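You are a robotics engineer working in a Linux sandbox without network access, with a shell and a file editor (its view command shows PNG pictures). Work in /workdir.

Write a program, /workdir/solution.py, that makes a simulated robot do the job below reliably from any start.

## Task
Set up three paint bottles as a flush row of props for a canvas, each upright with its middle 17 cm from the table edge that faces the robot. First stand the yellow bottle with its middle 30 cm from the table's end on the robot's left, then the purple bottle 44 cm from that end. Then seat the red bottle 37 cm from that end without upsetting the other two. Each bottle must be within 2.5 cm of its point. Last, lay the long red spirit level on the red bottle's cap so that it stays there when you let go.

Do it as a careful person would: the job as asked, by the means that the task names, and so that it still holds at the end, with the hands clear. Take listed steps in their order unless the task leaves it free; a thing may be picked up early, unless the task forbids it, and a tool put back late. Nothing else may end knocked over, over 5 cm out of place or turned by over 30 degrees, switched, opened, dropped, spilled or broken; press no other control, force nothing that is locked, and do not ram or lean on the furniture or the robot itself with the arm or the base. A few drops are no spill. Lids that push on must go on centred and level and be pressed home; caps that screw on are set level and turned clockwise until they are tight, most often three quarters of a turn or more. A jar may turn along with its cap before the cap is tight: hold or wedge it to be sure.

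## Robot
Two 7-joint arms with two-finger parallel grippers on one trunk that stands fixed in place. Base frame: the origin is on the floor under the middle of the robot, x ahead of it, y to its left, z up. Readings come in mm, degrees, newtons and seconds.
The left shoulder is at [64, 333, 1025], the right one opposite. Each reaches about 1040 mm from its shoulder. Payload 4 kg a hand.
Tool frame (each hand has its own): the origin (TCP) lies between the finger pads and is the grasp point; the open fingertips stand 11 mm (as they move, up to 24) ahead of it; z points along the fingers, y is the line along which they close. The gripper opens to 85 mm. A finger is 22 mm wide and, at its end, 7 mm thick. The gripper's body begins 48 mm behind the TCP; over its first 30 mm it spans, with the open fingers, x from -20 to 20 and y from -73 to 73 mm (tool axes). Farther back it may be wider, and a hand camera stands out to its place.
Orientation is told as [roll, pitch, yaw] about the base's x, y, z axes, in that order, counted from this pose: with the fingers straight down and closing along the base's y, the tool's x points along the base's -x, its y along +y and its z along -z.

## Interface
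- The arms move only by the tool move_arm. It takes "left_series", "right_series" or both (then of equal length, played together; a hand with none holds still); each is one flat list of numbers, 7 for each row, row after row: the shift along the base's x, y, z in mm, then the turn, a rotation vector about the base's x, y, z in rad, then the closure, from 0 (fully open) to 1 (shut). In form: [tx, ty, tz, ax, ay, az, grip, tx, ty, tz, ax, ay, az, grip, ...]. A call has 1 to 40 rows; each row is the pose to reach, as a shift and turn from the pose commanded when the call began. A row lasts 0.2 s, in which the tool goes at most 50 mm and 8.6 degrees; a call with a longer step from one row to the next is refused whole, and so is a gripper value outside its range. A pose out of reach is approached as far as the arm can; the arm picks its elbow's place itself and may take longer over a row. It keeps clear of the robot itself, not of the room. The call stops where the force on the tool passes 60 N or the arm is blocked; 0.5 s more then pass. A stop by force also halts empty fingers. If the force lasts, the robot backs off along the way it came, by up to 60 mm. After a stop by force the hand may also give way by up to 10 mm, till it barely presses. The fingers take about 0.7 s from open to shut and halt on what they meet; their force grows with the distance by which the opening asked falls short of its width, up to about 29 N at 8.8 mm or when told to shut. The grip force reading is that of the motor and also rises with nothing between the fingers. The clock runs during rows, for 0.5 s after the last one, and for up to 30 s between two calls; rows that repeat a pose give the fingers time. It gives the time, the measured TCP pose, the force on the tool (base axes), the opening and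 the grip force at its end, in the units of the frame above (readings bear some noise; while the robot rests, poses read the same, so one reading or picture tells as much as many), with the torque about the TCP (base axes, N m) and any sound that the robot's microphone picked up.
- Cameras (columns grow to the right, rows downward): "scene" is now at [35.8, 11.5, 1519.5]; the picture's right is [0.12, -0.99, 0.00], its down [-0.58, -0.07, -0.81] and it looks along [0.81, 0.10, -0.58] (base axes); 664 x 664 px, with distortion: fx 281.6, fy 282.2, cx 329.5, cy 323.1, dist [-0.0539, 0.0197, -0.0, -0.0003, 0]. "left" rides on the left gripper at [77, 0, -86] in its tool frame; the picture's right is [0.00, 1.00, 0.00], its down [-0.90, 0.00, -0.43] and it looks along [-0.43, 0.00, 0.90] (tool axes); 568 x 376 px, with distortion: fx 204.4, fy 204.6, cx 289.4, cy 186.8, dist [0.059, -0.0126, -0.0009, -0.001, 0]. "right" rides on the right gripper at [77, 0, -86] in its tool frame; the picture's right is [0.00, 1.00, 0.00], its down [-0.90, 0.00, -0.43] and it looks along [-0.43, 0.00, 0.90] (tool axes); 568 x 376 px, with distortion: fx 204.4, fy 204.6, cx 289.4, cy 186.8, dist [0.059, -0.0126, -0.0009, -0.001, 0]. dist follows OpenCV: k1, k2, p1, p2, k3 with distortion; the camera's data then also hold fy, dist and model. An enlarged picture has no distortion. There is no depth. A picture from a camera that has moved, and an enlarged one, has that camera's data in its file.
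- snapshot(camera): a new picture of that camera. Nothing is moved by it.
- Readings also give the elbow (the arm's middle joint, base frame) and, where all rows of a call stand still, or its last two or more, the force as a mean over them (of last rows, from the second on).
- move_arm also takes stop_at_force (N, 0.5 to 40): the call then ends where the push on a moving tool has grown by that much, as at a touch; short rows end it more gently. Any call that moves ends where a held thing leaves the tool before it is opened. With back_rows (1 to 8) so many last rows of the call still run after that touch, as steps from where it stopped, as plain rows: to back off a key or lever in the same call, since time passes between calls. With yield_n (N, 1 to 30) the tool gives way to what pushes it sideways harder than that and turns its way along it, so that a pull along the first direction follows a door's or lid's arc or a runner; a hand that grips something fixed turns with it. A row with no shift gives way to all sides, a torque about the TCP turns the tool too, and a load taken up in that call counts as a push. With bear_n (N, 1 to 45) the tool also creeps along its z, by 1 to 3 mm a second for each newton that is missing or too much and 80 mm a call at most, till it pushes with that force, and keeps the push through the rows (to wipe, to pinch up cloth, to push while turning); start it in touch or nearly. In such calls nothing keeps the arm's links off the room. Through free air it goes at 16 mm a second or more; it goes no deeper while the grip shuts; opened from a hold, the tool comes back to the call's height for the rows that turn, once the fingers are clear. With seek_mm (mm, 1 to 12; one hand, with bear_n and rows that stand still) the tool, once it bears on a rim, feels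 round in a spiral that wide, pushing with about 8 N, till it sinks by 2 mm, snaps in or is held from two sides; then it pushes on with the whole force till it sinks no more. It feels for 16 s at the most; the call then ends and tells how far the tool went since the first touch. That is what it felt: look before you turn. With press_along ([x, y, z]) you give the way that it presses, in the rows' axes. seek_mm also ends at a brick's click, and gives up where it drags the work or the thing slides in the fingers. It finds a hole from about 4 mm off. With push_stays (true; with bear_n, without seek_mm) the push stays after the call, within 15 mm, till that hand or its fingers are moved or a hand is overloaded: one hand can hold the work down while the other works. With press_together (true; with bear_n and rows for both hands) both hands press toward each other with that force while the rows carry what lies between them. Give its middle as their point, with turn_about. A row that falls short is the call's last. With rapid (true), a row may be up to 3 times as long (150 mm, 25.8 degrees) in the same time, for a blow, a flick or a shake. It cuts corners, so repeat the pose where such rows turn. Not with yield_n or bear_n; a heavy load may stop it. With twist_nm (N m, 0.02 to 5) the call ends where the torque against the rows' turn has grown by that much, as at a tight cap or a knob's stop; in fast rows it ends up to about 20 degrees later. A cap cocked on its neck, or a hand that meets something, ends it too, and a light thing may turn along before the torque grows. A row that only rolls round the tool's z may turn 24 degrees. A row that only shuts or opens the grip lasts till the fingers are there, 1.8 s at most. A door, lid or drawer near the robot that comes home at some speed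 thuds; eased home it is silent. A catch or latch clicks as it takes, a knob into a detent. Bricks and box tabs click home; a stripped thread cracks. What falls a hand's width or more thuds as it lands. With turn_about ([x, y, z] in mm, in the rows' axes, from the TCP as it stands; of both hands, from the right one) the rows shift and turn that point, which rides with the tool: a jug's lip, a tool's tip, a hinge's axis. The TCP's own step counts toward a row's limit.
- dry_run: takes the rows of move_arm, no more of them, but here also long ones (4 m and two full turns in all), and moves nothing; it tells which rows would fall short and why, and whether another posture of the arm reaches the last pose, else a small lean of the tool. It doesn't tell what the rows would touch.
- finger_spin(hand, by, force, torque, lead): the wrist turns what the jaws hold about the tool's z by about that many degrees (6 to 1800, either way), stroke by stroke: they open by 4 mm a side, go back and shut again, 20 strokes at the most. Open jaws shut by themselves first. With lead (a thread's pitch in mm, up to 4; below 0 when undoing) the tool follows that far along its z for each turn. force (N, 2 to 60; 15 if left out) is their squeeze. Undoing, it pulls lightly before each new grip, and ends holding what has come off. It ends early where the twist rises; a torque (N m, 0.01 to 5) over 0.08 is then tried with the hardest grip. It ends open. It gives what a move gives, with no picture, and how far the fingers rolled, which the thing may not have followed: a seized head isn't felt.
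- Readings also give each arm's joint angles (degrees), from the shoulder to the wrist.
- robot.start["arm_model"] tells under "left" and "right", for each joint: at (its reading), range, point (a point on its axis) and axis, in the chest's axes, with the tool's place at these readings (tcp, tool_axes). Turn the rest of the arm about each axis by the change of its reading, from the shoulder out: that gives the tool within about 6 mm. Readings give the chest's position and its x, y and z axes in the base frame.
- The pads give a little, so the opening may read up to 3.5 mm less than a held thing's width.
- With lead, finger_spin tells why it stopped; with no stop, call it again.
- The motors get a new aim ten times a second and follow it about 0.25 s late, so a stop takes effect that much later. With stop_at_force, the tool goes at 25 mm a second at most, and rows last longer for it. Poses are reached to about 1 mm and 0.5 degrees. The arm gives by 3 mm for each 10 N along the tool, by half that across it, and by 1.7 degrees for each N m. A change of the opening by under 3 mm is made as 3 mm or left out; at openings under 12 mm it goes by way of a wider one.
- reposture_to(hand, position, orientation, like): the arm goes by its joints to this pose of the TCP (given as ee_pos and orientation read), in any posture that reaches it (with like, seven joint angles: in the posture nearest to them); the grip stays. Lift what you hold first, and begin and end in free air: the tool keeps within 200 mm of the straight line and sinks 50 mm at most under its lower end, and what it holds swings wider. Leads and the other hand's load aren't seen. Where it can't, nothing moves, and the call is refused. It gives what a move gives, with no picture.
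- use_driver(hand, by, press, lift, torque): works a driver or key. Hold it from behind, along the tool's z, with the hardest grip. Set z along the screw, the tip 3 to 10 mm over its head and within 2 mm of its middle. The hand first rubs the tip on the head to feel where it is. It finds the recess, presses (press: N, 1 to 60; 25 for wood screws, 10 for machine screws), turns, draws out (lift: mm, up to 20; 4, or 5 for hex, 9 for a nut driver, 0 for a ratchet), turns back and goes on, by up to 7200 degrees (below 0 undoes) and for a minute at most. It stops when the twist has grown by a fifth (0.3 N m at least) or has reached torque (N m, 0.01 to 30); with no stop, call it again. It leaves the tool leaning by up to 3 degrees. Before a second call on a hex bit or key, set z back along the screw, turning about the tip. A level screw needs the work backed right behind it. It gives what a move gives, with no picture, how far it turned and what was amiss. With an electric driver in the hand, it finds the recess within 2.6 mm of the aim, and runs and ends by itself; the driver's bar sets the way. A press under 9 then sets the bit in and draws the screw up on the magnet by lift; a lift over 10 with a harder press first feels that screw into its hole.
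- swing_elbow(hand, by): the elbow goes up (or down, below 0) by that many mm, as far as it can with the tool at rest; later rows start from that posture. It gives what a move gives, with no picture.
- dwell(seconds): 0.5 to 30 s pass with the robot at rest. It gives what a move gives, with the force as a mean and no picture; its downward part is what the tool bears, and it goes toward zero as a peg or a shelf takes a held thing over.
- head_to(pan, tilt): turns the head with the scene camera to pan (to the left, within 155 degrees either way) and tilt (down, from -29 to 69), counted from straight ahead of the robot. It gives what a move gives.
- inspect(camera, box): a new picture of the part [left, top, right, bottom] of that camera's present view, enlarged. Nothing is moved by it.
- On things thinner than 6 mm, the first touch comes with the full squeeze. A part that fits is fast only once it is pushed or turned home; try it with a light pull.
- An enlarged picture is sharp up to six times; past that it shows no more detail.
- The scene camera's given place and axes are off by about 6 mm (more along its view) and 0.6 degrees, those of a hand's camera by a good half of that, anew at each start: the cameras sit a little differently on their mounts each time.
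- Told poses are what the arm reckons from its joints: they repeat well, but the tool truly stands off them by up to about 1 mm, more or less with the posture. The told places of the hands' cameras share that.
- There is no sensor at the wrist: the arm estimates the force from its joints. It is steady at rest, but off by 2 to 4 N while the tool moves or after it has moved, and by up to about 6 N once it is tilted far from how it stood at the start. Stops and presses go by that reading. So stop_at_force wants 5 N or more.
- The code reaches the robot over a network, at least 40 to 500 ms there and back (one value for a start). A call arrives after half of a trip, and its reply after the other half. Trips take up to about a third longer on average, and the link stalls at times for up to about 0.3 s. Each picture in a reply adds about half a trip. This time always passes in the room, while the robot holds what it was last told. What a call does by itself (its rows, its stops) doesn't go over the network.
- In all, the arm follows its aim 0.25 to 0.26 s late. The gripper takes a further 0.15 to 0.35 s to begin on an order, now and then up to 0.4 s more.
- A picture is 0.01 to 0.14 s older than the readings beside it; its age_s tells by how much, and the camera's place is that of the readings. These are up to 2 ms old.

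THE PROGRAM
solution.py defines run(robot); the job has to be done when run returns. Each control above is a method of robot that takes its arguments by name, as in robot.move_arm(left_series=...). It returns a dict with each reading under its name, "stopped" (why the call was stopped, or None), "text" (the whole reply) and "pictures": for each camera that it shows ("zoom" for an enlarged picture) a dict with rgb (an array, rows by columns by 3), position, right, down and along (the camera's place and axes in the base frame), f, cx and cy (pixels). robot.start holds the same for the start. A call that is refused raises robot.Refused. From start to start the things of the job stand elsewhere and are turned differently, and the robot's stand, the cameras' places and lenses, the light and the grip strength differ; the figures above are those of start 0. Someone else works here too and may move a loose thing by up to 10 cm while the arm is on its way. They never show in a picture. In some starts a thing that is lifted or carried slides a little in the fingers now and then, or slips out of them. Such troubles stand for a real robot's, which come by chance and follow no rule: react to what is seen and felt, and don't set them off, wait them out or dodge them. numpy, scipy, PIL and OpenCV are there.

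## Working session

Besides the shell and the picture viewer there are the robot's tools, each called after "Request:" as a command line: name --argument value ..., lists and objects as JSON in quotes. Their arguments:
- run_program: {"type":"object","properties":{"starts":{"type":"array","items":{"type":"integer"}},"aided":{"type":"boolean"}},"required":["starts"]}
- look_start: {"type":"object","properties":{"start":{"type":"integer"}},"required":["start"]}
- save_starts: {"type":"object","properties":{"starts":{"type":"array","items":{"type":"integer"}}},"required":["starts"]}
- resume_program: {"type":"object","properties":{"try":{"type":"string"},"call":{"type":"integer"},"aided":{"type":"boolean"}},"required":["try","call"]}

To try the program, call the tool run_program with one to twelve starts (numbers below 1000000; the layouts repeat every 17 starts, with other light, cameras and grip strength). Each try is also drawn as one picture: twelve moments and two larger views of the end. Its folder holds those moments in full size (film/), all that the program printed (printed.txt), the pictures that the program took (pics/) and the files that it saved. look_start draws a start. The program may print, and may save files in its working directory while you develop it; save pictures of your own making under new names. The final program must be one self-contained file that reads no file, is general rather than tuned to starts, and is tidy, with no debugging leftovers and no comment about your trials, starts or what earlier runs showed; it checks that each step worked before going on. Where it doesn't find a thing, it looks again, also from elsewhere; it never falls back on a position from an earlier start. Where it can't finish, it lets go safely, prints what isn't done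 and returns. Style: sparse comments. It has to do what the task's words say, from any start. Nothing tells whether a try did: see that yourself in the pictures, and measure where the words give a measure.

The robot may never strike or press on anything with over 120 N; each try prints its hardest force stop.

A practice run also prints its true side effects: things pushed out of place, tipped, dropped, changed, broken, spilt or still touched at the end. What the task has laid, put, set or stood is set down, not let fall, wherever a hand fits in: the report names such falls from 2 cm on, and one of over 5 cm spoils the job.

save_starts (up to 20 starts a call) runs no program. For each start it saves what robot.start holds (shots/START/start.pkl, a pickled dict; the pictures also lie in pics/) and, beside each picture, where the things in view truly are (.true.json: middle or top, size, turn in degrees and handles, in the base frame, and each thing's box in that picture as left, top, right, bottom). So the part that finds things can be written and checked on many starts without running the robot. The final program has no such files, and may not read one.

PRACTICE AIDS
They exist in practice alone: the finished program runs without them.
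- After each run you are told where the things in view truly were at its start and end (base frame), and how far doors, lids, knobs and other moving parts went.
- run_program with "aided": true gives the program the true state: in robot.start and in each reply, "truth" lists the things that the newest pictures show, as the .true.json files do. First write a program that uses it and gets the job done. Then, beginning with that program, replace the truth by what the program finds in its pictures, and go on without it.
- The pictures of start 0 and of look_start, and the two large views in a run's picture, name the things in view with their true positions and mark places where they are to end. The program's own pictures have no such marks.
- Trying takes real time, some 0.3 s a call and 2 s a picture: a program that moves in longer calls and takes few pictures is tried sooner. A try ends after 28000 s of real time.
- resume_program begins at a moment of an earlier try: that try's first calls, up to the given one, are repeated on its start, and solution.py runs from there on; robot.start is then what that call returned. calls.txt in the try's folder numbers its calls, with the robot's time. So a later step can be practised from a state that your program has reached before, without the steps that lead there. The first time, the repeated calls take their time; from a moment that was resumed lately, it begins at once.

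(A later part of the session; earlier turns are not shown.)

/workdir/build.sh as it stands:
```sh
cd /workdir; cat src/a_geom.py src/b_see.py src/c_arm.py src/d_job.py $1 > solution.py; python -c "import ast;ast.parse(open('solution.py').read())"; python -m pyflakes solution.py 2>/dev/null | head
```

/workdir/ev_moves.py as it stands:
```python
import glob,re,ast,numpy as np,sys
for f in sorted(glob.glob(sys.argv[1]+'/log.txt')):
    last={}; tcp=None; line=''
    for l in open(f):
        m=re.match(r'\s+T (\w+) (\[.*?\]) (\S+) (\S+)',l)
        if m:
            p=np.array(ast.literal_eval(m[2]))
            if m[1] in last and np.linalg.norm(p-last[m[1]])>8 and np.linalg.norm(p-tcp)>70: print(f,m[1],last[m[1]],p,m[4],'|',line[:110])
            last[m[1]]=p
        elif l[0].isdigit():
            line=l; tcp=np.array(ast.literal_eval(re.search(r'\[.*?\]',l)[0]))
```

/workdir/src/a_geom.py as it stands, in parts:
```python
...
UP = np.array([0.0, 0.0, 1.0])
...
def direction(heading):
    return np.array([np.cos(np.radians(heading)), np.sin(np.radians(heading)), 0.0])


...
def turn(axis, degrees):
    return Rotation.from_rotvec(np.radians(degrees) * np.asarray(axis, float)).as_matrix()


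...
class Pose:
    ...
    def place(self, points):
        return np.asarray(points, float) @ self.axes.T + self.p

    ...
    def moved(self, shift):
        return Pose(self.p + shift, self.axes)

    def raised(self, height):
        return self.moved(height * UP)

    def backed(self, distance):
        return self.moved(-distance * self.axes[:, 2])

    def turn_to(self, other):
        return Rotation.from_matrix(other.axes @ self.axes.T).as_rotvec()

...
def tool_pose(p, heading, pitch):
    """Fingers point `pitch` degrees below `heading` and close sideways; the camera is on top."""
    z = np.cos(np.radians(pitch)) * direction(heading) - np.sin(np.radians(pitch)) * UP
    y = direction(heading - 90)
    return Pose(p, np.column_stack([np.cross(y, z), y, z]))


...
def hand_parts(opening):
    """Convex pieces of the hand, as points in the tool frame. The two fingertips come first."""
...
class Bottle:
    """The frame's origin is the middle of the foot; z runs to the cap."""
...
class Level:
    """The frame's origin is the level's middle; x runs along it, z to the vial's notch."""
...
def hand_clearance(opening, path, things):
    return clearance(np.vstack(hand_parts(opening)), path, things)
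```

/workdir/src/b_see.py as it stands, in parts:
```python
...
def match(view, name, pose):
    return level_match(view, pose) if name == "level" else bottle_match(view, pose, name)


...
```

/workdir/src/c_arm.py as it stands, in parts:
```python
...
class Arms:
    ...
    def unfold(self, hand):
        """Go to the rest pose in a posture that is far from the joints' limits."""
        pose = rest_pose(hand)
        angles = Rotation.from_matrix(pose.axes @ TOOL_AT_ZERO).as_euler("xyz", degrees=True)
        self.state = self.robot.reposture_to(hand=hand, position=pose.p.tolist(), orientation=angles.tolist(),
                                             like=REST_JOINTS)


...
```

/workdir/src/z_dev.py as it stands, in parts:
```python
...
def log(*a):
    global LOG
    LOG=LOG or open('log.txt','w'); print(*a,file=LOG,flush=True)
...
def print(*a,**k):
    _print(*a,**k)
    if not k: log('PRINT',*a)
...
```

```bash
cd /workdir && cut -c1-190 runs/009_start21/log.txt | grep -v "see .*belief" | grep -v "^      T .* 9[0-9][0-9].0\] .* 0$" | sed -n 1,110p; grep -m4 " T " runs/009_start21/log.txt
```

```text
1 reposture_to left 7.2 [439.8, 600.4, 1210.1] [0.0, 25.0, -160.0] w 85.2 F [1.5, -0.2, 1.8] J [-39, 4, 3, 78, -10, 75, 22]  
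2 reposture_to right 14.6 [439.7, -600.2, 1209.8] [0.3, 24.9, 160.3] w 85.2 F [0.3, -1.2, -1.8] J [-38, 4, 4, 78, -9, 75, 22]  
4 inspect zoom
5 move_arm left 21.4 [669.5, 126.6, 1159.8] [-0.1, 39.9, 179.8] w 85.2 F [-0.4, 0.3, 0.1] J [11, 22, -24, 73, 35, 54, -43]  
6 snapshot left
7 move_arm left 25.1 [513.9, -111.4, 1200.0] [0.0, 25.1, -180.0] w 85.2 F [0.9, 0.5, 0.2] J [48, 39, -24, 29, 38, 100, -53]  
8 snapshot left
9 move_arm left 28.8 [514.6, 217.7, 1199.6] [0.0, 25.2, -180.0] w 85.2 F [0.8, -0.7, 1.0] J [-1, 5, -23, 79, 11, 73, -22]  
10 snapshot left
TABLE [528.2, 370.7, 900.0] 0.2 [[-1.2, 1.6, -0.6]] {'level': [747.5, 144.2, 926.0], 'yellow': [744.5, 220.7, 962.0], 'purple': [681.1, -181.3, 962.0], 'red': [869.5, 5.6, 962.0], 'bystander
>> stand_bottle ['yellow']
11 move_arm left 32.9 [673.8, 241.6, 1140.5] [0.1, 45.9, 163.7] w 85.2 F [-0.1, -1.0, -1.1] J [-15, 15, -24, 90, -3, 30, 12]  
12 move_arm left 35.0 [672.8, 240.5, 1033.7] [0.1, 45.8, 164.2] w 85.2 F [1.6, 0.8, 1.1] J [-13, 21, -22, 104, -1, 12, 12]  
13 snapshot left
14 move_arm left 37.3 [672.9, 240.5, 1033.9] [0.1, 45.8, 164.3] w 85.2 F [1.7, 0.7, 1.2] J [-13, 21, -22, 104, -1, 12, 12]  
15 move_arm left 39.1 [701.2, 232.7, 1005.7] [0.0, 46.2, 163.6] w 85.2 F [1.8, -1.6, 0.2] J [-9, 26, -20, 101, 0, 8, 11]  
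16 snapshot left
17 move_arm left 42.4 [738.8, 222.3, 968.8] [0.0, 46.1, 164.1] w 85.2 F [-0.7, -1.9, 2.5] J [-4, 33, -15, 97, 1, 5, 10]  
>> take ['yellow']
18 move_arm left 44.8 [738.4, 221.9, 968.7] [-0.2, 46.0, 163.9] w 45.6 F [0.0, -2.1, 1.9] J [-4, 33, -14, 97, 1, 6, 10]  
19 snapshot left
>> carry []
20 move_arm left 47.7 [738.8, 222.3, 1013.1] [-0.3, 46.0, 163.8] w 45.6 F [2.3, -0.9, -2.1] J [-4, 30, -15, 93, 1, 13, 10]  
      T yellow [744.0, 220.0, 1006.0] -90.0 0
21 snapshot left
      load slide 0.5 mid [744.4, 220.7, 1006.4]
22 move_arm left 50.3 [738.6, 222.3, 1038.3] [-0.3, 46.0, 163.8] w 45.6 F [0.8, -1.0, -4.0] J [-4, 28, -15, 91, 0, 17, 10]  
      T yellow [744.0, 220.0, 1031.0] -90.0 0
23 snapshot left
      load slide 0.3 mid [744.1, 220.7, 1031.3]
24 move_arm left 54.5 [693.1, 77.0, 1038.1] [0.1, 45.9, 166.3] w 45.6 F [1.8, -1.5, -1.6] J [34, 26, 13, 92, 8, 17, -18]  
      T yellow [699.0, 75.0, 1031.0] -88.0 0
      T yellow [699.0, 76.0, 1030.0] -88.0 0
25 snapshot left
      load slide 0.8 mid [698.8, 76.4, 1031.1]
>> put []
26 move_arm left 60.0 [693.5, 77.1, 968.8] [0.2, 46.2, 166.4] w 45.6 F [2.0, -2.0, 2.1] J [36, 32, 15, 99, 8, 5, -20] stopped in row 16 (left hand): the force on the tool changed by as much 
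27 move_arm left 61.4 [693.5, 77.1, 968.8] [0.2, 46.2, 166.3] w 55.9 F [1.9, -2.0, 2.2] J [36, 32, 15, 99, 8, 5, -20]  
28 move_arm left 62.9 [693.5, 77.1, 969.0] [0.3, 45.7, 166.5] w 73.3 F [1.4, -0.6, 2.0] J [35, 32, 14, 98, 8, 6, -20]  
29 move_arm left 65.8 [626.6, 93.4, 1034.1] [0.2, 46.2, 166.4] w 73.3 F [1.5, -1.7, -0.9] J [44, 19, 22, 106, 10, 11, -22]  
30 dwell left 67.6 [626.6, 93.3, 1034.1] [0.2, 46.2, 166.4] w 73.3 F [1.5, -1.7, -0.8] J [44, 19, 22, 106, 10, 11, -22]  
31 snapshot left
>> shift_level []
32 move_arm left 70.5 [626.3, 93.1, 1141.1] [0.2, 46.2, 166.4] w 73.3 F [0.5, -0.4, -0.7] J [43, 12, 19, 93, 9, 30, -18]  
33 move_arm left 72.8 [725.0, 152.2, 1139.0] [0.1, 20.2, 179.9] w 73.3 F [0.3, -1.0, -1.5] J [22, 43, 17, 30, -8, 88, -12]  
34 move_arm left 75.0 [754.4, 144.4, 1024.1] [-0.3, 20.1, 179.8] w 73.3 F [0.4, 0.0, 2.7] J [23, 46, 17, 45, -7, 71, -12]  
35 snapshot left
36 move_arm left 77.6 [754.4, 144.4, 1024.4] [-0.3, 20.1, 179.8] w 44.0 F [0.4, 0.0, 2.6] J [23, 46, 17, 45, -7, 71, -12]  
37 move_arm left 79.4 [766.4, 144.0, 986.9] [0.2, 20.0, -179.6] w 44.0 F [1.7, 0.0, 1.5] J [23, 49, 16, 46, -8, 66, -13]  
38 snapshot left
39 move_arm left 82.5 [785.8, 143.5, 934.8] [0.2, 19.9, -179.6] w 44.0 F [2.1, -0.8, 1.7] J [22, 54, 16, 46, -8, 62, -12]  
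>> take ['level']
40 move_arm left 84.2 [785.9, 143.5, 934.6] [-0.3, 20.1, 179.9] w 21.9 F [0.9, -0.6, 1.2] J [22, 53, 16, 47, -8, 62, -12]  
41 snapshot left
>> carry []
42 move_arm left 86.6 [786.2, 143.2, 950.5] [-0.3, 20.1, 179.8] w 21.9 F [0.8, -0.5, -3.3] J [22, 53, 16, 44, -8, 64, -12]  
43 snapshot left
      load slide 1.3 mid [746.1, 144.3, 942.5]
PRINT Trouble: no free way to carry the level
>> free_hand []
44 dwell left 89.6 [785.9, 143.9, 949.6] [-0.3, 20.0, 179.9] w 21.9 F [1.3, -0.6, -4.0] J [22, 53, 16, 44, -8, 64, -12]  
>> put_back []
45 move_arm left 91.7 [786.5, 143.3, 934.5] [-0.3, 20.0, 179.9] w 21.9 F [0.7, -1.1, -1.7] J [23, 54, 17, 46, -10, 62, -12] stopped in row 6 (left hand): the force on the tool changed by as 
46 move_arm left 93.5 [785.5, 143.1, 934.7] [-0.3, 20.1, 179.9] w 29.6 F [0.2, -1.5, 0.9] J [23, 54, 17, 47, -10, 62, -12]  
47 move_arm left 95.0 [785.5, 143.2, 934.5] [-0.3, 20.1, 179.9] w 46.4 F [0.2, -1.5, 0.9] J [23, 54, 17, 47, -10, 62, -12]  
48 move_arm left 98.0 [754.2, 143.1, 1024.2] [-0.2, 19.8, 179.9] w 46.4 F [1.4, -1.1, 1.9] J [24, 46, 18, 44, -8, 71, -12]  
>> overview []
49 move_arm left 99.9 [725.5, 151.1, 1139.0] [-0.2, 19.8, 179.9] w 46.4 F [1.1, -1.7, 0.5] J [22, 44, 18, 28, -8, 90, -13]  
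50 move_arm left 104.4 [439.8, 600.0, 1210.8] [0.1, 25.0, -159.8] w 46.4 F [1.3, -1.9, 1.2] J [-11, 4, 34, 78, -13, 76, 25]  
51 reposture_to left 107.1 [439.9, 599.9, 1209.8] [0.0, 25.0, -159.9] w 46.4 F [1.4, 0.0, 2.0] J [-39, 4, 3, 78, -10, 75, 22]  
53 inspect zoom
>> stand_bottle ['purple']
54 move_arm right 114.9 [609.0, -198.4, 1139.6] [0.2, 46.1, -166.5] w 85.2 F [-0.4, -2.3, -1.4] J [-6, 6, -22, 100, 7, 28, -6]  
55 move_arm right 117.1 [608.7, -198.7, 1034.4] [-0.1, 45.7, -166.6] w 85.2 F [0.5, -2.3, -1.0] J [3, 13, -12, 114, 19, 9, -18]  
56 snapshot right
57 move_arm right 119.4 [608.6, -198.7, 1034.4] [-0.1, 45.7, -166.7] w 85.2 F [0.5, -2.3, -0.9] J [3, 13, -12, 114, 19, 9, -18]  
58 move_arm right 121.2 [636.9, -191.4, 1006.4] [0.1, 46.1, -166.1] w 85.2 F [0.0, -3.7, -2.3] J [9, 18, -6, 112, 21, 4, -20]  
59 snapshot right
60 move_arm right 124.5 [674.9, -183.4, 967.9] [0.1, 46.2, -166.5] w 85.2 F [-1.1, -3.1, -2.2] J [14, 26, 0, 108, 21, -1, -21]  
>> take ['purple']
61 move_arm right 126.8 [674.8, -183.3, 967.9] [0.0, 46.2, -166.5] w 45.2 F [-1.2, -3.2, -2.2] J [14, 26, 0, 109, 21, -1, -21]  
62 snapshot right
>> carry []
63 move_arm right 129.9 [675.1, -183.2, 1012.9] [0.0, 46.2, -166.5] w 45.2 F [-0.8, -2.3, -4.6] J [8, 22, -7, 105, 20, 8, -19]  
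      T purple [681.0, -181.0, 1006.0] -122.0 0
      T purple [680.0, -181.0, 1007.0] -122.0 0
64 snapshot right
      load slide 8.2 mid [678.4, -182.9, 999.8]
65 move_arm right 133.6 [693.6, -73.1, 1013.2] [0.0, 46.1, -166.0] w 45.2 F [-0.5, -2.0, -4.7] J [31, 28, 8, 94, 21, 13, -30]  
      T purple [699.0, -71.0, 1006.0] -121.0 0
      T purple [699.0, -72.0, 1006.0] -121.0 0
66 snapshot right
      load slide 8.3 mid [697.2, -73.5, 999.9]
>> put []
67 move_arm right 138.1 [694.1, -74.3, 968.3] [-0.1, 46.2, -166.0] w 45.6 F [0.0, -1.7, -2.6] J [34, 32, 13, 98, 22, 6, -33] stopped in row 12 (right hand): the force on the tool changed by 
68 move_arm right 139.8 [694.2, -74.4, 968.4] [-0.1, 46.1, -166.1] w 55.9 F [0.2, -1.6, -2.5] J [34, 32, 12, 98, 22, 6, -33]  
69 move_arm right 141.3 [694.2, -74.3, 968.3] [-0.1, 46.1, -166.1] w 72.8 F [0.3, -1.6, -2.5] J [34, 32, 12, 98, 22, 6, -33]  
70 move_arm right 144.1 [627.5, -90.8, 1033.8] [-0.1, 46.2, -166.1] w 72.8 F [-0.7, -2.2, -2.0] J [39, 19, 15, 106, 22, 12, -33]  
71 dwell right 146.0 [627.4, -90.8, 1033.8] [-0.1, 46.1, -166.1] w 72.8 F [-0.7, -2.2, -2.1] J [39, 19, 15, 105, 22, 12, -33]  
72 snapshot right
>> stand_bottle ['red']
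73 move_arm right 154.8 [627.3, -90.6, 1140.9] [-0.1, 46.1, -166.1] w 72.8 F [0.6, -3.4, -3.3] J [33, 13, 7, 92, 15, 31, -23]  
74 move_arm right 157.1 [801.5, -23.4, 1138.9] [-0.1, 45.7, -157.2] w 72.8 F [-0.1, -3.0, -2.4] J [20, 39, -4, 50, 3, 45, -1]  
75 move_arm right 158.9 [799.8, -21.8, 1050.4] [0.1, 46.2, -157.5] w 72.8 F [-0.1, -2.1, -2.8] J [21, 41, -3, 64, 4, 29, -3]  
76 snapshot right
77 move_arm right 161.4 [799.8, -21.6, 1050.5] [0.1, 46.2, -157.6] w 84.8 F [-0.1, -2.0, -2.9] J [21, 41, -3, 64, 4, 29, -3]  
78 move_arm right 163.2 [827.4, -10.3, 1021.6] [0.1, 46.2, -157.5] w 84.8 F [-0.1, -2.9, -2.4] J [21, 46, -3, 58, 4, 29, -3]  
79 snapshot right
80 move_arm right 166.4 [863.2, 3.1, 984.3] [0.1, 45.9, -157.1] w 84.8 F [0.2, -3.0, -2.4] J [21, 54, -3, 49, 4, 31, -2]  
>> take ['red']
      T yellow [744.0, 220.0, 961.0] -90.0 0
      T purple [680.0, -181.0, 961.0] -122.0 0
      T red [868.0, 6.0, 961.0] -37.0 0
      T level [746.0, 144.0, 926.0] 0.0 0
```

View /workdir/runs/009_start21/film.png

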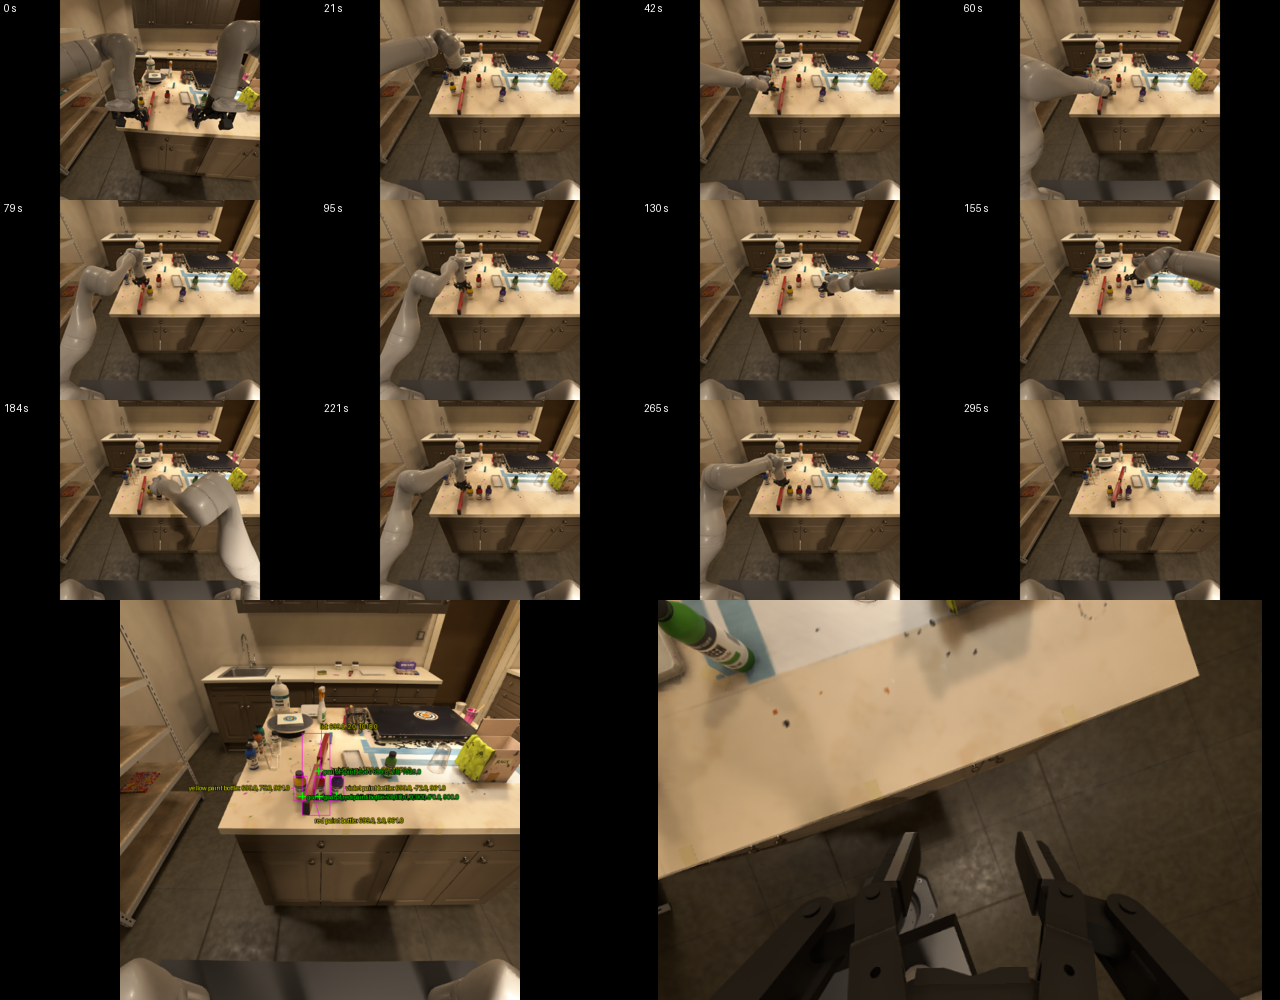

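```bash
cd /workdir && cut -c1-170 runs/009_start21/log.txt | grep -v "see .*belief" | sed -n '/balance_level/,$p' | head -90; grep TABLE runs/009_start21/log.txt
```

```text
>> balance_level []
>> shift_level []
94 move_arm right 193.1 [625.3, 0.6, 1140.8] [-0.1, 45.9, -179.8] w 56.4 F [-1.6, -2.0, -2.5] J [65, 25, 33, 78, 19, 45, -47]  
95 move_arm right 198.4 [439.6, -599.7, 1209.8] [-0.2, 25.2, 160.1] w 56.4 F [-0.2, -2.5, -0.7] J [68, -12, 95, 79, 8, 74, 9]  
96 reposture_to right 204.3 [440.1, -600.2, 1210.4] [-0.1, 24.9, 160.0] w 56.4 F [-0.3, -1.5, 0.4] J [-40, 4, 2, 77, -9, 75, 22]  
97 move_arm left 209.4 [725.2, 150.1, 1139.6] [-0.1, 20.1, -179.0] w 46.4 F [-0.1, -0.1, 1.2] J [15, 44, -12, 27, 16, 90, -20]  
98 move_arm left 211.4 [753.6, 141.7, 1023.8] [-0.1, 20.1, -179.0] w 46.4 F [0.7, -1.0, 0.8] J [13, 47, -14, 44, 18, 72, -25]  
99 snapshot left
100 move_arm left 214.1 [753.8, 141.9, 1024.5] [-0.1, 20.1, -179.0] w 43.5 F [0.6, -0.8, 0.9] J [13, 47, -14, 44, 18, 72, -25]  
101 move_arm left 216.0 [767.7, 143.7, 986.3] [0.4, 19.6, -179.7] w 43.5 F [0.8, -0.7, -0.3] J [12, 50, -14, 44, 18, 68, -24]  
102 snapshot left
103 move_arm left 219.0 [785.5, 142.9, 935.3] [0.0, 19.9, 179.8] w 43.5 F [0.7, 0.8, 1.1] J [12, 54, -13, 46, 19, 63, -24]  
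>> take ['level']
104 move_arm left 220.7 [785.8, 143.1, 935.7] [0.0, 20.0, 179.8] w 21.9 F [0.3, 0.5, 1.5] J [12, 54, -13, 46, 19, 63, -24]  
105 snapshot left
>> carry []
106 move_arm left 222.9 [785.9, 143.0, 950.9] [0.1, 20.2, 179.8] w 21.9 F [0.8, -1.4, -4.4] J [12, 53, -13, 44, 18, 65, -23]  
      T level [746.0, 143.0, 941.0] 0.0 0
      T level [747.0, 142.0, 941.0] 0.0 0
107 snapshot left
      load slide 2.2 mid [746.4, 142.6, 942.9]
PRINT Trouble: no free way to carry the level
>> free_hand []
108 dwell left 226.0 [786.0, 142.6, 950.4] [0.0, 20.2, 179.8] w 21.9 F [0.3, -1.4, -4.0] J [12, 54, -13, 44, 18, 65, -24]  
      T level [747.0, 143.0, 940.0] 0.0 0
>> put_back []
109 move_arm left 228.1 [786.5, 142.4, 935.7] [0.0, 20.2, 179.8] w 21.9 F [-0.3, -2.1, 3.9] J [12, 54, -13, 46, 18, 63, -24] stopped in row 6 (left hand): the force on th
      T level [747.0, 142.0, 926.0] 0.0 0
110 move_arm left 229.9 [786.1, 142.5, 936.1] [0.0, 20.2, 179.8] w 29.6 F [0.2, -1.2, 0.0] J [12, 54, -13, 46, 18, 62, -24]  
111 move_arm left 231.4 [786.0, 142.6, 935.8] [0.0, 20.1, 179.8] w 46.4 F [0.1, -1.2, 0.1] J [12, 54, -13, 46, 18, 62, -24]  
112 move_arm left 234.3 [753.2, 142.4, 1024.9] [0.0, 20.1, 179.8] w 46.4 F [1.2, -1.4, 0.2] J [13, 46, -13, 44, 17, 71, -23]  
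>> overview []
113 move_arm left 236.1 [724.1, 150.4, 1140.0] [0.0, 20.1, 179.7] w 46.4 F [2.3, -1.6, -0.7] J [14, 44, -13, 29, 16, 89, -19]  
114 move_arm left 240.6 [440.0, 600.7, 1209.9] [0.0, 25.0, -160.1] w 46.4 F [1.3, -2.1, 0.6] J [-37, 4, 5, 77, -10, 75, 23]  
115 reposture_to left 241.8 [440.3, 600.2, 1209.9] [-0.1, 25.0, -160.2] w 46.4 F [1.5, -2.5, 0.5] J [-37, 4, 5, 78, -10, 75, 23]  
117 inspect zoom
>> balance_level []
118 move_arm left 250.3 [749.0, 141.8, 1140.9] [0.2, 28.0, -179.7] w 46.4 F [1.0, -3.3, 0.1] J [14, 40, -15, 38, 21, 76, -24]  
119 move_arm left 252.6 [749.1, 142.5, 1018.0] [0.1, 28.0, -179.7] w 46.4 F [0.0, -1.0, 3.9] J [12, 40, -15, 61, 24, 55, -31]  
120 snapshot left
121 move_arm left 255.2 [748.6, 142.3, 1017.9] [0.2, 27.9, -179.7] w 43.5 F [0.2, -0.9, 2.3] J [12, 40, -15, 61, 24, 55, -31]  
122 move_arm left 256.8 [756.8, 142.3, 983.7] [-0.3, 27.9, 179.6] w 43.5 F [2.0, -1.1, 0.6] J [12, 43, -14, 63, 25, 51, -32]  
123 snapshot left
124 move_arm left 259.9 [783.0, 142.6, 935.1] [0.2, 28.2, 179.9] w 43.5 F [-0.9, 0.0, 0.5] J [12, 48, -13, 62, 25, 46, -32]  
>> take ['level']
125 move_arm left 262.0 [783.1, 142.9, 935.1] [0.2, 28.2, 179.8] w 21.9 F [-1.0, 0.4, 0.5] J [12, 48, -13, 62, 25, 46, -32]  
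      T level [747.0, 143.0, 926.0] 0.0 0
126 snapshot left
>> carry []
127 move_arm left 264.7 [783.2, 142.0, 979.9] [0.3, 28.4, 179.9] w 21.9 F [1.2, -1.3, -5.1] J [12, 46, -14, 57, 24, 52, -29]  
      T level [747.0, 142.0, 971.0] 0.0 0
128 snapshot left
      load slide 4.7 mid [745.4, 142.1, 966.5]
129 move_arm left 268.2 [783.2, 141.6, 1105.9] [0.2, 28.1, 179.8] w 21.9 F [0.9, 1.2, -4.9] J [14, 46, -15, 34, 21, 74, -22]  
      T level [747.0, 142.0, 1097.0] 0.0 0
130 snapshot left
      load slide 3.0 mid [746.1, 142.0, 1094.0]
131 move_arm left 272.3 [735.5, -3.2, 1105.9] [-0.2, 27.9, 170.3] w 21.9 F [1.5, -1.0, -5.3] J [26, 48, -16, 29, 24, 78, -24]  
      T level [700.0, 3.0, 1097.0] -10.0 0
132 snapshot left
      load slide 1.1 mid [699.7, 3.4, 1097.9]
133 move_arm left 274.4 [735.3, -4.2, 1106.1] [-0.2, 27.9, 170.3] w 21.9 F [0.8, 0.0, -4.6] J [26, 48, -16, 29, 24, 78, -25]  
      T level [700.0, 2.0, 1097.0] -10.0 0
>> put []
134 move_arm left 277.7 [736.2, -4.1, 1061.2] [-0.2, 27.8, 170.3] w 21.9 F [1.1, -0.6, -2.1] J [25, 47, -16, 40, 24, 69, -28] stopped in row 12 (left hand): the force on 
      T red [699.0, 2.0, 962.0] -60.0 0
      T level [700.0, 2.0, 1053.0] -10.0 0
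135 move_arm left 279.1 [735.7, -4.1, 1062.0] [-0.1, 28.1, 170.3] w 29.6 F [0.0, -1.8, 1.4] J [25, 47, -16, 40, 24, 68, -28]  
      T red [699.0, 2.0, 961.0] -60.0 0
      T level [700.0, 2.0, 1052.0] -10.0 0
136 move_arm left 280.6 [735.7, -4.1, 1061.9] [-0.1, 28.0, 170.3] w 46.4 F [-0.1, -1.8, 1.4] J [25, 47, -16, 40, 24, 69, -28]  
137 move_arm left 283.5 [692.3, 3.5, 1145.5] [-0.1, 28.1, 170.3] w 46.4 F [0.1, -1.6, -0.8] J [26, 41, -16, 37, 23, 78, -26]  
138 dwell left 285.4 [692.5, 3.4, 1145.1] [-0.1, 28.0, 170.3] w 46.4 F [0.0, -1.8, -0.5] J [26, 41, -16, 37, 23, 78, -26]  
139 snapshot left
>> overview []
140 move_arm left 291.4 [439.5, 599.9, 1209.6] [0.0, 24.8, -160.0] w 46.4 F [1.4, -2.6, 1.8] J [-32, 4, 11, 78, -10, 76, 23]  
141 reposture_to left 292.9 [439.8, 599.7, 1209.5] [0.0, 24.8, -160.1] w 46.4 F [1.9, -1.7, 1.9] J [-41, 4, 1, 77, -9, 75, 22]  
143 inspect zoom
PRINT The three bottles stand and the level lies on the red cap.
TABLE [528.2, 370.7, 900.0] 0.2 [[-1.2, 1.6, -0.6]] {'level': [747.5, 144.2, 926.0], 'yellow': [744.5, 220.7, 962.0], 'purple': [681.1, -181.3, 962.0], 'red': [869.5, 5.6, 962.0], 'bystander 4': [836.6, -317.0, 962.0], 'bystander 5': [1061.4, 321.5, 962.0], 'bystander 6': [911.4, 323.3, 962.0]}
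```

```bash
cd /workdir && cut -c1-150 runs/009_start28/log.txt | grep -v "see .*belief" | grep -B9 -A7 "PRINT Trouble"; cut -c1-150 runs/009_start19/log.txt | grep -v "see .*belief" | grep -B9 -A7 "PRINT Trouble"
```

```text
58 snapshot right
59 move_arm right 131.4 [883.4, -47.4, 983.9] [0.1, 49.9, -160.8] w 85.0 F [-0.6, -0.1, 1.5] J [23, 53, 9, 55, -17, 23, 11]  
>> take ['red']
60 move_arm right 133.9 [883.1, -47.3, 984.2] [0.0, 49.9, -160.9] w 47.6 F [-0.3, -1.0, 1.8] J [22, 53, 9, 56, -17, 23, 11]  
      T red [890.0, -45.0, 962.0] -105.0 0
61 snapshot right
>> carry []
62 move_arm right 136.7 [883.2, -47.4, 1029.9] [0.1, 50.1, -160.9] w 38.6 F [0.2, -0.7, -0.7] J [23, 51, 11, 51, -16, 29, 10] stopped in row 4 (right 
      T red [889.0, -46.0, 961.0] -108.0 0
PRINT Trouble: it slipped out of the fingers
>> free_hand []
63 dwell right 138.6 [883.3, -47.5, 1029.9] [0.0, 50.1, -160.9] w 29.2 F [0.3, -1.2, -0.7] J [23, 51, 11, 51, -16, 29, 10]  
      T red [889.0, -46.0, 962.0] -108.0 0
>> put_back []
64 move_arm right 140.1 [883.2, -47.8, 1029.8] [0.0, 50.1, -160.9] w 29.2 F [-0.6, -1.4, -0.3] J [23, 50, 11, 51, -16, 29, 10] stopped in row 3 (right
65 move_arm right 141.6 [882.9, -48.1, 1029.8] [-0.2, 50.3, -161.1] w 29.2 F [0.6, -0.4, 0.5] J [23, 50, 10, 52, -16, 28, 10] stopped in row 3 (right 
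66 snapshot right
--
      T red [889.0, -46.0, 962.0] -108.0 0
83 snapshot right
>> carry []
84 move_arm right 188.1 [882.1, -48.6, 1028.1] [-0.1, 49.9, -160.7] w 47.2 F [0.7, -0.7, -0.8] J [13, 52, -16, 51, 21, 29, -11]  
      T red [889.0, -46.0, 1006.0] -108.0 0
85 snapshot right
      load slide 0.7 mid [887.7, -46.9, 1007.2]
86 move_arm right 191.0 [882.4, -48.6, 1055.0] [-0.1, 49.8, -160.8] w 9.4 F [-0.1, -1.3, -0.1] J [13, 51, -17, 47, 20, 34, -10] stopped in row 2 (righ
      T red [889.0, -46.0, 962.0] -118.0 1
PRINT Trouble: it slipped out of the fingers
>> free_hand []
87 dwell right 192.8 [882.4, -48.6, 1054.9] [-0.1, 49.7, -160.7] w 0.0 F [-0.3, -1.3, -0.1] J [13, 51, -17, 47, 20, 34, -10]  
      T red [889.0, -47.0, 961.0] -118.0 0
>> overview []
88 move_arm right 194.7 [882.1, -48.8, 1140.7] [-0.1, 49.7, -160.7] w 0.0 F [-1.0, -1.4, 0.2] J [14, 51, -18, 31, 18, 49, -5]  
89 move_arm right 200.3 [440.0, -600.0, 1209.4] [-0.1, 25.0, 160.0] w 0.0 F [0.6, -0.9, 0.4] J [-41, 4, 0, 78, -9, 75, 22]  
90 reposture_to right 201.5 [440.0, -599.5, 1210.4] [-0.1, 25.0, 160.0] w 0.0 F [0.5, -1.3, 1.3] J [-41, 4, 0, 77, -9, 75, 22]  
--
103 snapshot right
      load slide 4.5 mid [888.4, -45.8, 1003.8]
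104 move_arm right 233.7 [882.3, -48.9, 1053.6] [-0.1, 50.0, -160.4] w 46.0 F [-0.6, -0.4, -1.3] J [12, 51, -17, 48, 21, 33, -10]  
      T red [888.0, -47.0, 1027.0] -116.0 2
      T red [888.0, -47.0, 1026.0] -116.0 2
105 snapshot right
      load slide 3.9 mid [888.4, -46.4, 1027.8]
106 move_arm right 237.8 [716.1, -47.9, 1054.3] [-0.3, 50.3, -174.5] w 0.0 F [-0.6, -2.1, 1.2] J [42, 30, 16, 87, 33, 21, -52] stopped in row 10 (righ
      T red [787.0, -50.0, 962.0] -126.0 1
PRINT Trouble: it slipped out of the fingers
>> free_hand []
107 dwell right 239.7 [716.2, -48.0, 1054.3] [-0.2, 50.3, -174.5] w 0.0 F [-0.6, -2.2, 1.0] J [42, 30, 16, 86, 33, 21, -52]  
      T red [787.0, -49.0, 961.0] -126.0 0
>> overview []
108 move_arm right 241.3 [715.7, -48.1, 1140.4] [-0.3, 50.3, -174.5] w 0.0 F [0.4, -0.9, 0.2] J [37, 26, 9, 76, 28, 34, -42]  
109 move_arm right 246.6 [440.0, -599.5, 1209.7] [0.1, 25.0, 160.0] w 0.0 F [-0.8, -0.3, -0.4] J [-11, 4, 34, 78, -12, 76, 25]  
110 reposture_to right 249.2 [440.1, -599.5, 1210.1] [0.1, 25.1, 160.0] w 0.0 F [-0.8, -0.1, 1.1] J [-43, 4, -1, 77, -9, 75, 22]  
--
142 move_arm left 325.3 [557.5, -207.2, 934.3] [-0.2, 27.7, 95.2] w 43.7 F [0.7, -0.2, -1.7] J [27, 54, -32, 56, 8, 54, 39]  
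>> take ['level']
143 move_arm left 327.2 [557.4, -207.1, 934.6] [-0.2, 27.7, 95.2] w 21.8 F [0.7, -0.3, -1.5] J [27, 54, -32, 56, 8, 54, 39]  
144 snapshot left
>> carry []
145 move_arm left 330.6 [557.1, -206.9, 979.4] [-0.2, 27.7, 95.2] w 21.8 F [1.3, 0.2, -6.6] J [27, 52, -32, 51, 8, 60, 39]  
      T level [557.0, -205.0, 971.0] -85.0 0
146 snapshot left
      load slide 1.6 mid [557.3, -206.0, 969.3]
PRINT Trouble: no free way to carry the level
>> free_hand []
147 dwell left 333.4 [557.1, -206.9, 979.5] [-0.2, 27.7, 95.2] w 21.8 F [1.3, 0.2, -6.6] J [27, 52, -32, 51, 8, 60, 39]  
>> put_back []
148 move_arm left 336.6 [558.2, -206.5, 934.7] [-0.2, 27.7, 95.2] w 21.8 F [2.2, -0.1, -5.3] J [27, 54, -32, 56, 8, 54, 39] stopped in row 12 (left ha
      T level [558.0, -205.0, 926.0] -85.0 0
149 move_arm left 339.1 [557.3, -206.8, 934.7] [-0.2, 27.8, 95.2] w 29.6 F [2.2, -0.2, -2.2] J [27, 53, -32, 56, 8, 54, 39]  
150 move_arm left 340.5 [557.3, -206.8, 934.8] [-0.2, 27.8, 95.2] w 46.4 F [2.2, -0.3, -2.2] J [27, 53, -32, 56, 8, 54, 39]  
      T red [862.0, 24.0, 962.0] 66.0 0
60 snapshot right
>> carry []
61 move_arm right 131.3 [855.6, 22.3, 1028.7] [-0.2, 46.4, -156.4] w 46.4 F [1.6, -3.0, -4.8] J [22, 53, -4, 44, 5, 37, -2]  
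      T red [862.0, 24.0, 1006.0] 66.0 0
62 snapshot right
      load slide 0.9 mid [861.2, 24.0, 1006.8]
63 move_arm right 134.0 [856.3, 22.5, 1054.5] [-0.4, 46.5, -156.5] w 32.3 F [0.2, -2.1, -0.9] J [22, 52, -4, 40, 5, 41, -2] stopped in row 2 (right ha
      T red [861.0, 28.0, 962.0] 72.0 0
PRINT Trouble: it slipped out of the fingers
>> free_hand []
64 dwell right 135.9 [856.2, 22.5, 1054.5] [-0.4, 46.5, -156.5] w 0.0 F [0.3, -2.0, -0.9] J [22, 52, -4, 40, 5, 41, -2]  
      T red [861.0, 28.0, 961.0] 72.0 0
>> overview []
65 move_arm right 137.8 [846.9, 18.2, 1140.6] [-0.4, 46.5, -156.5] w 0.0 F [1.4, -2.9, -2.4] J [23, 52, -5, 26, 4, 56, -1]  
66 move_arm right 143.6 [440.2, -600.4, 1209.6] [0.3, 25.0, 160.2] w 0.0 F [0.4, -2.3, -0.9] J [-24, 4, 19, 78, -11, 75, 24]  
67 reposture_to right 145.5 [440.3, -600.0, 1209.5] [0.3, 25.0, 160.3] w 0.0 F [0.6, -3.0, -1.3] J [-41, 4, 0, 78, -9, 75, 22]  
```

```bash
cd /workdir && cat > ev_slip.py <<'EOF'
import glob,re,ast,numpy as np,sys,collections
tot=collections.Counter()
for f in sorted(sum((glob.glob(a+'/log.txt') for a in sys.argv[1:]),[])):
    last={}; tcp=None; cur=None; out=[]; L=open(f).read().split('\n')
    for i,l in enumerate(L):
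        m=re.match(r'\s+T (\w+) (\[.*?\]) (\S+) (\S+)',l)
        if m: last[m[1]]=(np.array(ast.literal_eval(m[2])),float(m[4]))
        elif l.startswith('>> take'): cur=dict(name=l.split("'")[1],h=tcp[2]-900,rel=None,tr=[])
        elif l and l[0].isdigit():
            if cur and cur['name'] in last and 'w' in cur:
                rel=last[cur['name']][0]-tcp; r=(np.hypot(*rel[:2]),rel[2])
                if cur['rel'] is None: cur['rel']=r
                cur['tr'].append((round(r[1]-cur['rel'][1]),round(r[0]-cur['rel'][0]),last[cur['name']][1],round(tcp[2]-900-cur['h']),cur['w']))
            mm=re.search(r'\[.*?\]',l)
            if mm:
                tcp=np.array(ast.literal_eval(mm[0])); w=float(re.search(r' w (\S+)',l)[1])
                if cur:
                    if 'w' in cur and (w>cur['w0']+4 or 'dwell' in l and w<5):
                        tr=cur['tr']; big=max(abs(t[0]) for t in tr) if tr else 0
                        key=(cur['name']=='level',round(cur['h']/8)*8); tot[key+('n',)]+=1
                        if big>5:
                            tot[key+('slip',)]+=1
                            u=[t for k,t in enumerate(tr) if k==0 or abs(t[0]-tr[k-1][0])>2]
                            print(f[5:-8],cur['name'],'h',round(cur['h']),u)
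                        cur=None
                    else: cur.setdefault('w0',w); cur['w']=w
print(sorted(tot.items()))
EOF
python ev_slip.py 'runs/00[5-9]*'; python ev_moves.py 'runs/009*'
```

```text
008_start11 purple h 68 [(0, 0, 0.0, 0, 47.2), (-59, -1, 1.0, 59, 29.0)]
008_start11 level h 35 [(0, 0, 0.0, 0, 22.1), (-9, -1, 1.0, 171, 22.1)]
008_start12 purple h 68 [(0, 0, 0.0, 0, 47.4), (-9, 0, 0.0, 45, 47.4)]
008_start12 red h 85 [(0, 0, 0.0, 0, 46.7), (-45, 1, 1.0, 45, 29.1)]
008_start13 level h 34 [(0, 0, 0.0, 0, 22.0), (-18, 0, 0.0, 19, 22.0)]
008_start14 level h 36 [(0, 0, 0.0, 1, 22.0), (-9, -1, 1.0, 170, 22.0)]
008_start16 level h 35 [(0, 0, 0.0, 0, 22.1), (-16, 0, 0.0, 16, 22.1)]
009_start19 red h 84 [(0, 0, 0.0, 0, 46.4), (-70, 1, 0.0, 71, 32.3)]
009_start23 level h 35 [(0, 0, 0.0, 0, 22.0), (-11, 0, 1.0, 171, 22.0)]
009_start26 level h 34 [(0, 0, 0.0, 0, 22.0), (-9, 0, 1.0, 171, 22.0)]
009_start28 red h 84 [(0, 0, 0.0, 0, 47.6), (-47, -1, 0.0, 46, 38.6)]
009_start28 red h 83 [(0, 0, 0.0, 0, 47.2), (-71, 0, 1.0, 72, 9.4)]
009_start28 red h 85 [(0, 0, 0.0, 0, 46.4), (-4, -1, 2.0, 45, 46.0), (-69, 64, 1.0, 69, 0.0)]
[((False, 64, 'n'), 28), ((False, 64, 'slip'), 1), ((False, 72, 'n'), 21), ((False, 72, 'slip'), 1), ((False, 80, 'n'), 12), ((False, 80, 'slip'), 3), ((False, 88, 'n'), 16), ((False, 88, 'slip'), 2), ((True, 24, 'n'), 1), ((True, 32, 'n'), 40), ((True, 32, 'slip'), 6)]Traceback (most recent call last):
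  File "/workdir/ev_moves.py", line 11, in <module>
    line=l; tcp=np.array(ast.literal_eval(re.search(r'\[.*?\]',l)[0]))
                                          ~~~~~~~~~~~~~~~~~~~~~~~^^^
TypeError: 'NoneType' object is not subscriptable
```

```bash
cd /workdir && sed -i 's/elif l\[0\].isdigit():/elif l[0].isdigit() and "[" in l:/' ev_moves.py && python ev_moves.py 'runs/009*'; cat > t5.py <<'EOF'
exec(open('src/a_geom.py').read())
np.set_printoptions(precision=0,suppress=True,linewidth=200)
goal=np.array([700.,0,900])
nb=[Bottle(Pose(goal+[0,s*74,0])) for s in (1,-1)]
for lv in (None,150,110,90,70):
  things=nb+([Level(Pose(goal+[-lv,0,26],turn(UP,90)))] if lv else [])
  print('level at',lv)
  for d in (6,12):
    for h in (52,60,68,76,84):
        row=[]
        for pitch in range(44,9,-4):
            pose=tool_pose(goal+h*UP-d*direction(0),0,pitch)
            tab=min(pose.place(p)[:,2].min() for p in hand_parts(56))-900
            row.append(min(tab,hand_clearance(56,[pose,pose.backed(95)],things)))
        print('  d',d,'h',h,np.array(row))
EOF
python t5.py
```

```text
runs/009_start19/log.txt red [ 862.   24. 1006.] [861.  28. 962.] 0 | 63 move_arm right 134.0 [856.3, 22.5, 1054.5] [-0.4, 46.5, -156.5] w 32.3 F [0.2, -2.1, -0.9] J [22, 52, -4, 4
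runs/009_start28/log.txt red [ 889.  -46. 1006.] [889. -46. 962.] 1 | 86 move_arm right 191.0 [882.4, -48.6, 1055.0] [-0.1, 49.8, -160.8] w 9.4 F [-0.1, -1.3, -0.1] J [13, 51, -17,
runs/009_start28/log.txt red [ 888.  -47. 1026.] [787. -50. 962.] 1 | 106 move_arm right 237.8 [716.1, -47.9, 1054.3] [-0.3, 50.3, -174.5] w 0.0 F [-0.6, -2.1, 1.2] J [42, 30, 16, 
level at None
  d 6 h 52 [-1. -0.  1.  3.  4.  5.  7.  8.  9.]
  d 6 h 60 [-1. -0.  1.  3.  4.  5.  7.  8.  9.]
  d 6 h 68 [3. 2. 2. 3. 4. 5. 7. 8. 9.]
  d 6 h 76 [5. 5. 6. 7. 8. 8. 8. 8. 9.]
  d 6 h 84 [ 8.  9. 10. 10. 10. 10. 11. 11. 11.]
  d 12 h 52 [ 3.  4.  6.  7.  9. 10. 12. 12. 11.]
  d 12 h 60 [ 3.  4.  6.  7.  9. 10. 12. 12. 12.]
  d 12 h 68 [ 4.  5.  6.  7.  9. 10. 12. 12. 12.]
  d 12 h 76 [ 8.  9. 11. 11. 11. 12. 12. 12. 12.]
  d 12 h 84 [11. 12. 12. 12. 12. 12. 12. 12. 12.]
level at 150
  d 6 h 52 [ -1.  -0.   1.   3.   3.  -4. -11. -10. -10.]
  d 6 h 60 [ -1.  -0.   1.   3.   4.   2.  -5. -10. -10.]
  d 6 h 68 [  3.   2.   2.   3.   4.   5.   1.  -6. -10.]
  d 6 h 76 [ 5.  5.  6.  7.  8.  8.  8.  1. -7.]
  d 6 h 84 [ 8.  9. 10. 10. 10. 10. 11.  7. -1.]
  d 12 h 52 [  3.   4.   6.   7.   1.  -6. -10. -10. -11.]
  d 12 h 60 [  3.   4.   6.   7.   7.   0.  -6. -10. -10.]
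  d 12 h 68 [  4.   5.   6.   7.   9.   7.  -1.  -7. -10.]
  d 12 h 76 [ 8.  9. 11. 11. 11. 12.  7. -1. -8.]
  d 12 h 84 [11. 12. 12. 12. 12. 12. 12.  6. -2.]
level at 110
  d 6 h 52 [ -1.  -0.   1.  -6.  -9.  -8.  -9. -10. -10.]
  d 6 h 60 [ -1.  -0.   1.   2.  -6.  -8.  -6.  -9. -10.]
  d 6 h 68 [ 3.  2.  2.  3.  2. -5. -6. -6. -9.]
  d 6 h 76 [ 5.  5.  6.  7.  8.  3. -4. -6. -9.]
  d 6 h 84 [ 8.  9. 10. 10. 10. 10.  4. -3. -7.]
  d 12 h 52 [  3.   4.   1.  -6.  -7.  -8. -10. -10.  -9.]
  d 12 h 60 [  3.   4.   6.   2.  -6.  -8. -10. -10.  -9.]
  d 12 h 68 [  4.   5.   6.   7.   2.  -5. -10. -10.  -8.]
  d 12 h 76 [  8.   9.  11.  11.  10.   3.  -4. -10.  -8.]
  d 12 h 84 [11. 12. 12. 12. 12. 11.  4. -3. -8.]
level at 90
  d 6 h 52 [ -1.  -0.   1.   3.   0.  -5.  -8. -10. -11.]
  d 6 h 60 [ -1.  -0.   1.   3.   4.   1.  -3.  -9. -11.]
  d 6 h 68 [ 3.  2.  2.  3.  4.  5.  2. -2. -7.]
  d 6 h 76 [ 5.  5.  6.  7.  8.  7.  4.  2. -3.]
  d 6 h 84 [ 8.  9. 10. 10. 10. 10.  6.  2. -0.]
  d 12 h 52 [ 3.  4.  6.  7.  1. -2. -3. -6. -7.]
  d 12 h 60 [ 3.  4.  6.  7.  9.  3. -2. -4. -5.]
  d 12 h 68 [ 4.  5.  6.  7.  9. 10.  5. -1. -4.]
  d 12 h 76 [ 8.  9. 11. 11. 11. 12. 10.  6.  1.]
  d 12 h 84 [11. 12. 12. 12. 12. 12. 11.  8.  6.]
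level at 70
  d 6 h 52 [-1. -0.  1.  3.  4.  2. -1. -3. -7.]
  d 6 h 60 [-1. -0.  1.  3.  4.  5.  6.  2. -0.]
  d 6 h 68 [3. 2. 2. 3. 4. 5. 7. 8. 7.]
  d 6 h 76 [5. 5. 6. 7. 8. 8. 8. 8. 9.]
  d 6 h 84 [ 8.  9. 10. 10. 10. 10. 11. 11. 11.]
  d 12 h 52 [ 3.  4.  6.  6.  4.  1. -3. -6. -7.]
  d 12 h 60 [ 3.  4.  6.  7.  9.  7.  5.  2. -2.]
  d 12 h 68 [ 4.  5.  6.  7.  9. 10. 11.  9.  6.]
  d 12 h 76 [ 8.  9. 11. 11. 11. 12. 12. 12. 12.]
  d 12 h 84 [11. 12. 12. 12. 12. 12. 12. 12. 12.]
```

```bash
cd /workdir && cat > src/z_test.py <<'EOF'


def run(robot):
    arms=Arms(robot)
    arms.unfold('right')
    def dry(hand,poses):
        start,rows=arms.pose(hand),[]
        for pose in poses: rows+=[*(pose.p-start.p),*start.turn_to(pose),0]
        try:
            r=robot.dry_run(**{hand+'_series':[float(v) for v in rows]})
            print({k:v for k,v in r.items() if k!='pictures'})
        except robot.Refused as e: print('refused',e)
    a=tool_pose([650,-150,1150],0,60)
    dry('right',[a,a.raised(-150)])
    dry('right',[a,a.moved([500,0,0]),a])
    dry('right',[a]+[Pose(a.p,a.axes@turn([0,0,1],t)) for t in (60,120,180,240)])
    dry('right',[a]+[Pose(a.p,a.axes@turn([0,0,1],-t)) for t in (60,120,180,240)])
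    print(robot.start['arm_model']['right'])
EOF
sh build.sh src/z_test.py
```

```text
(no output)
```

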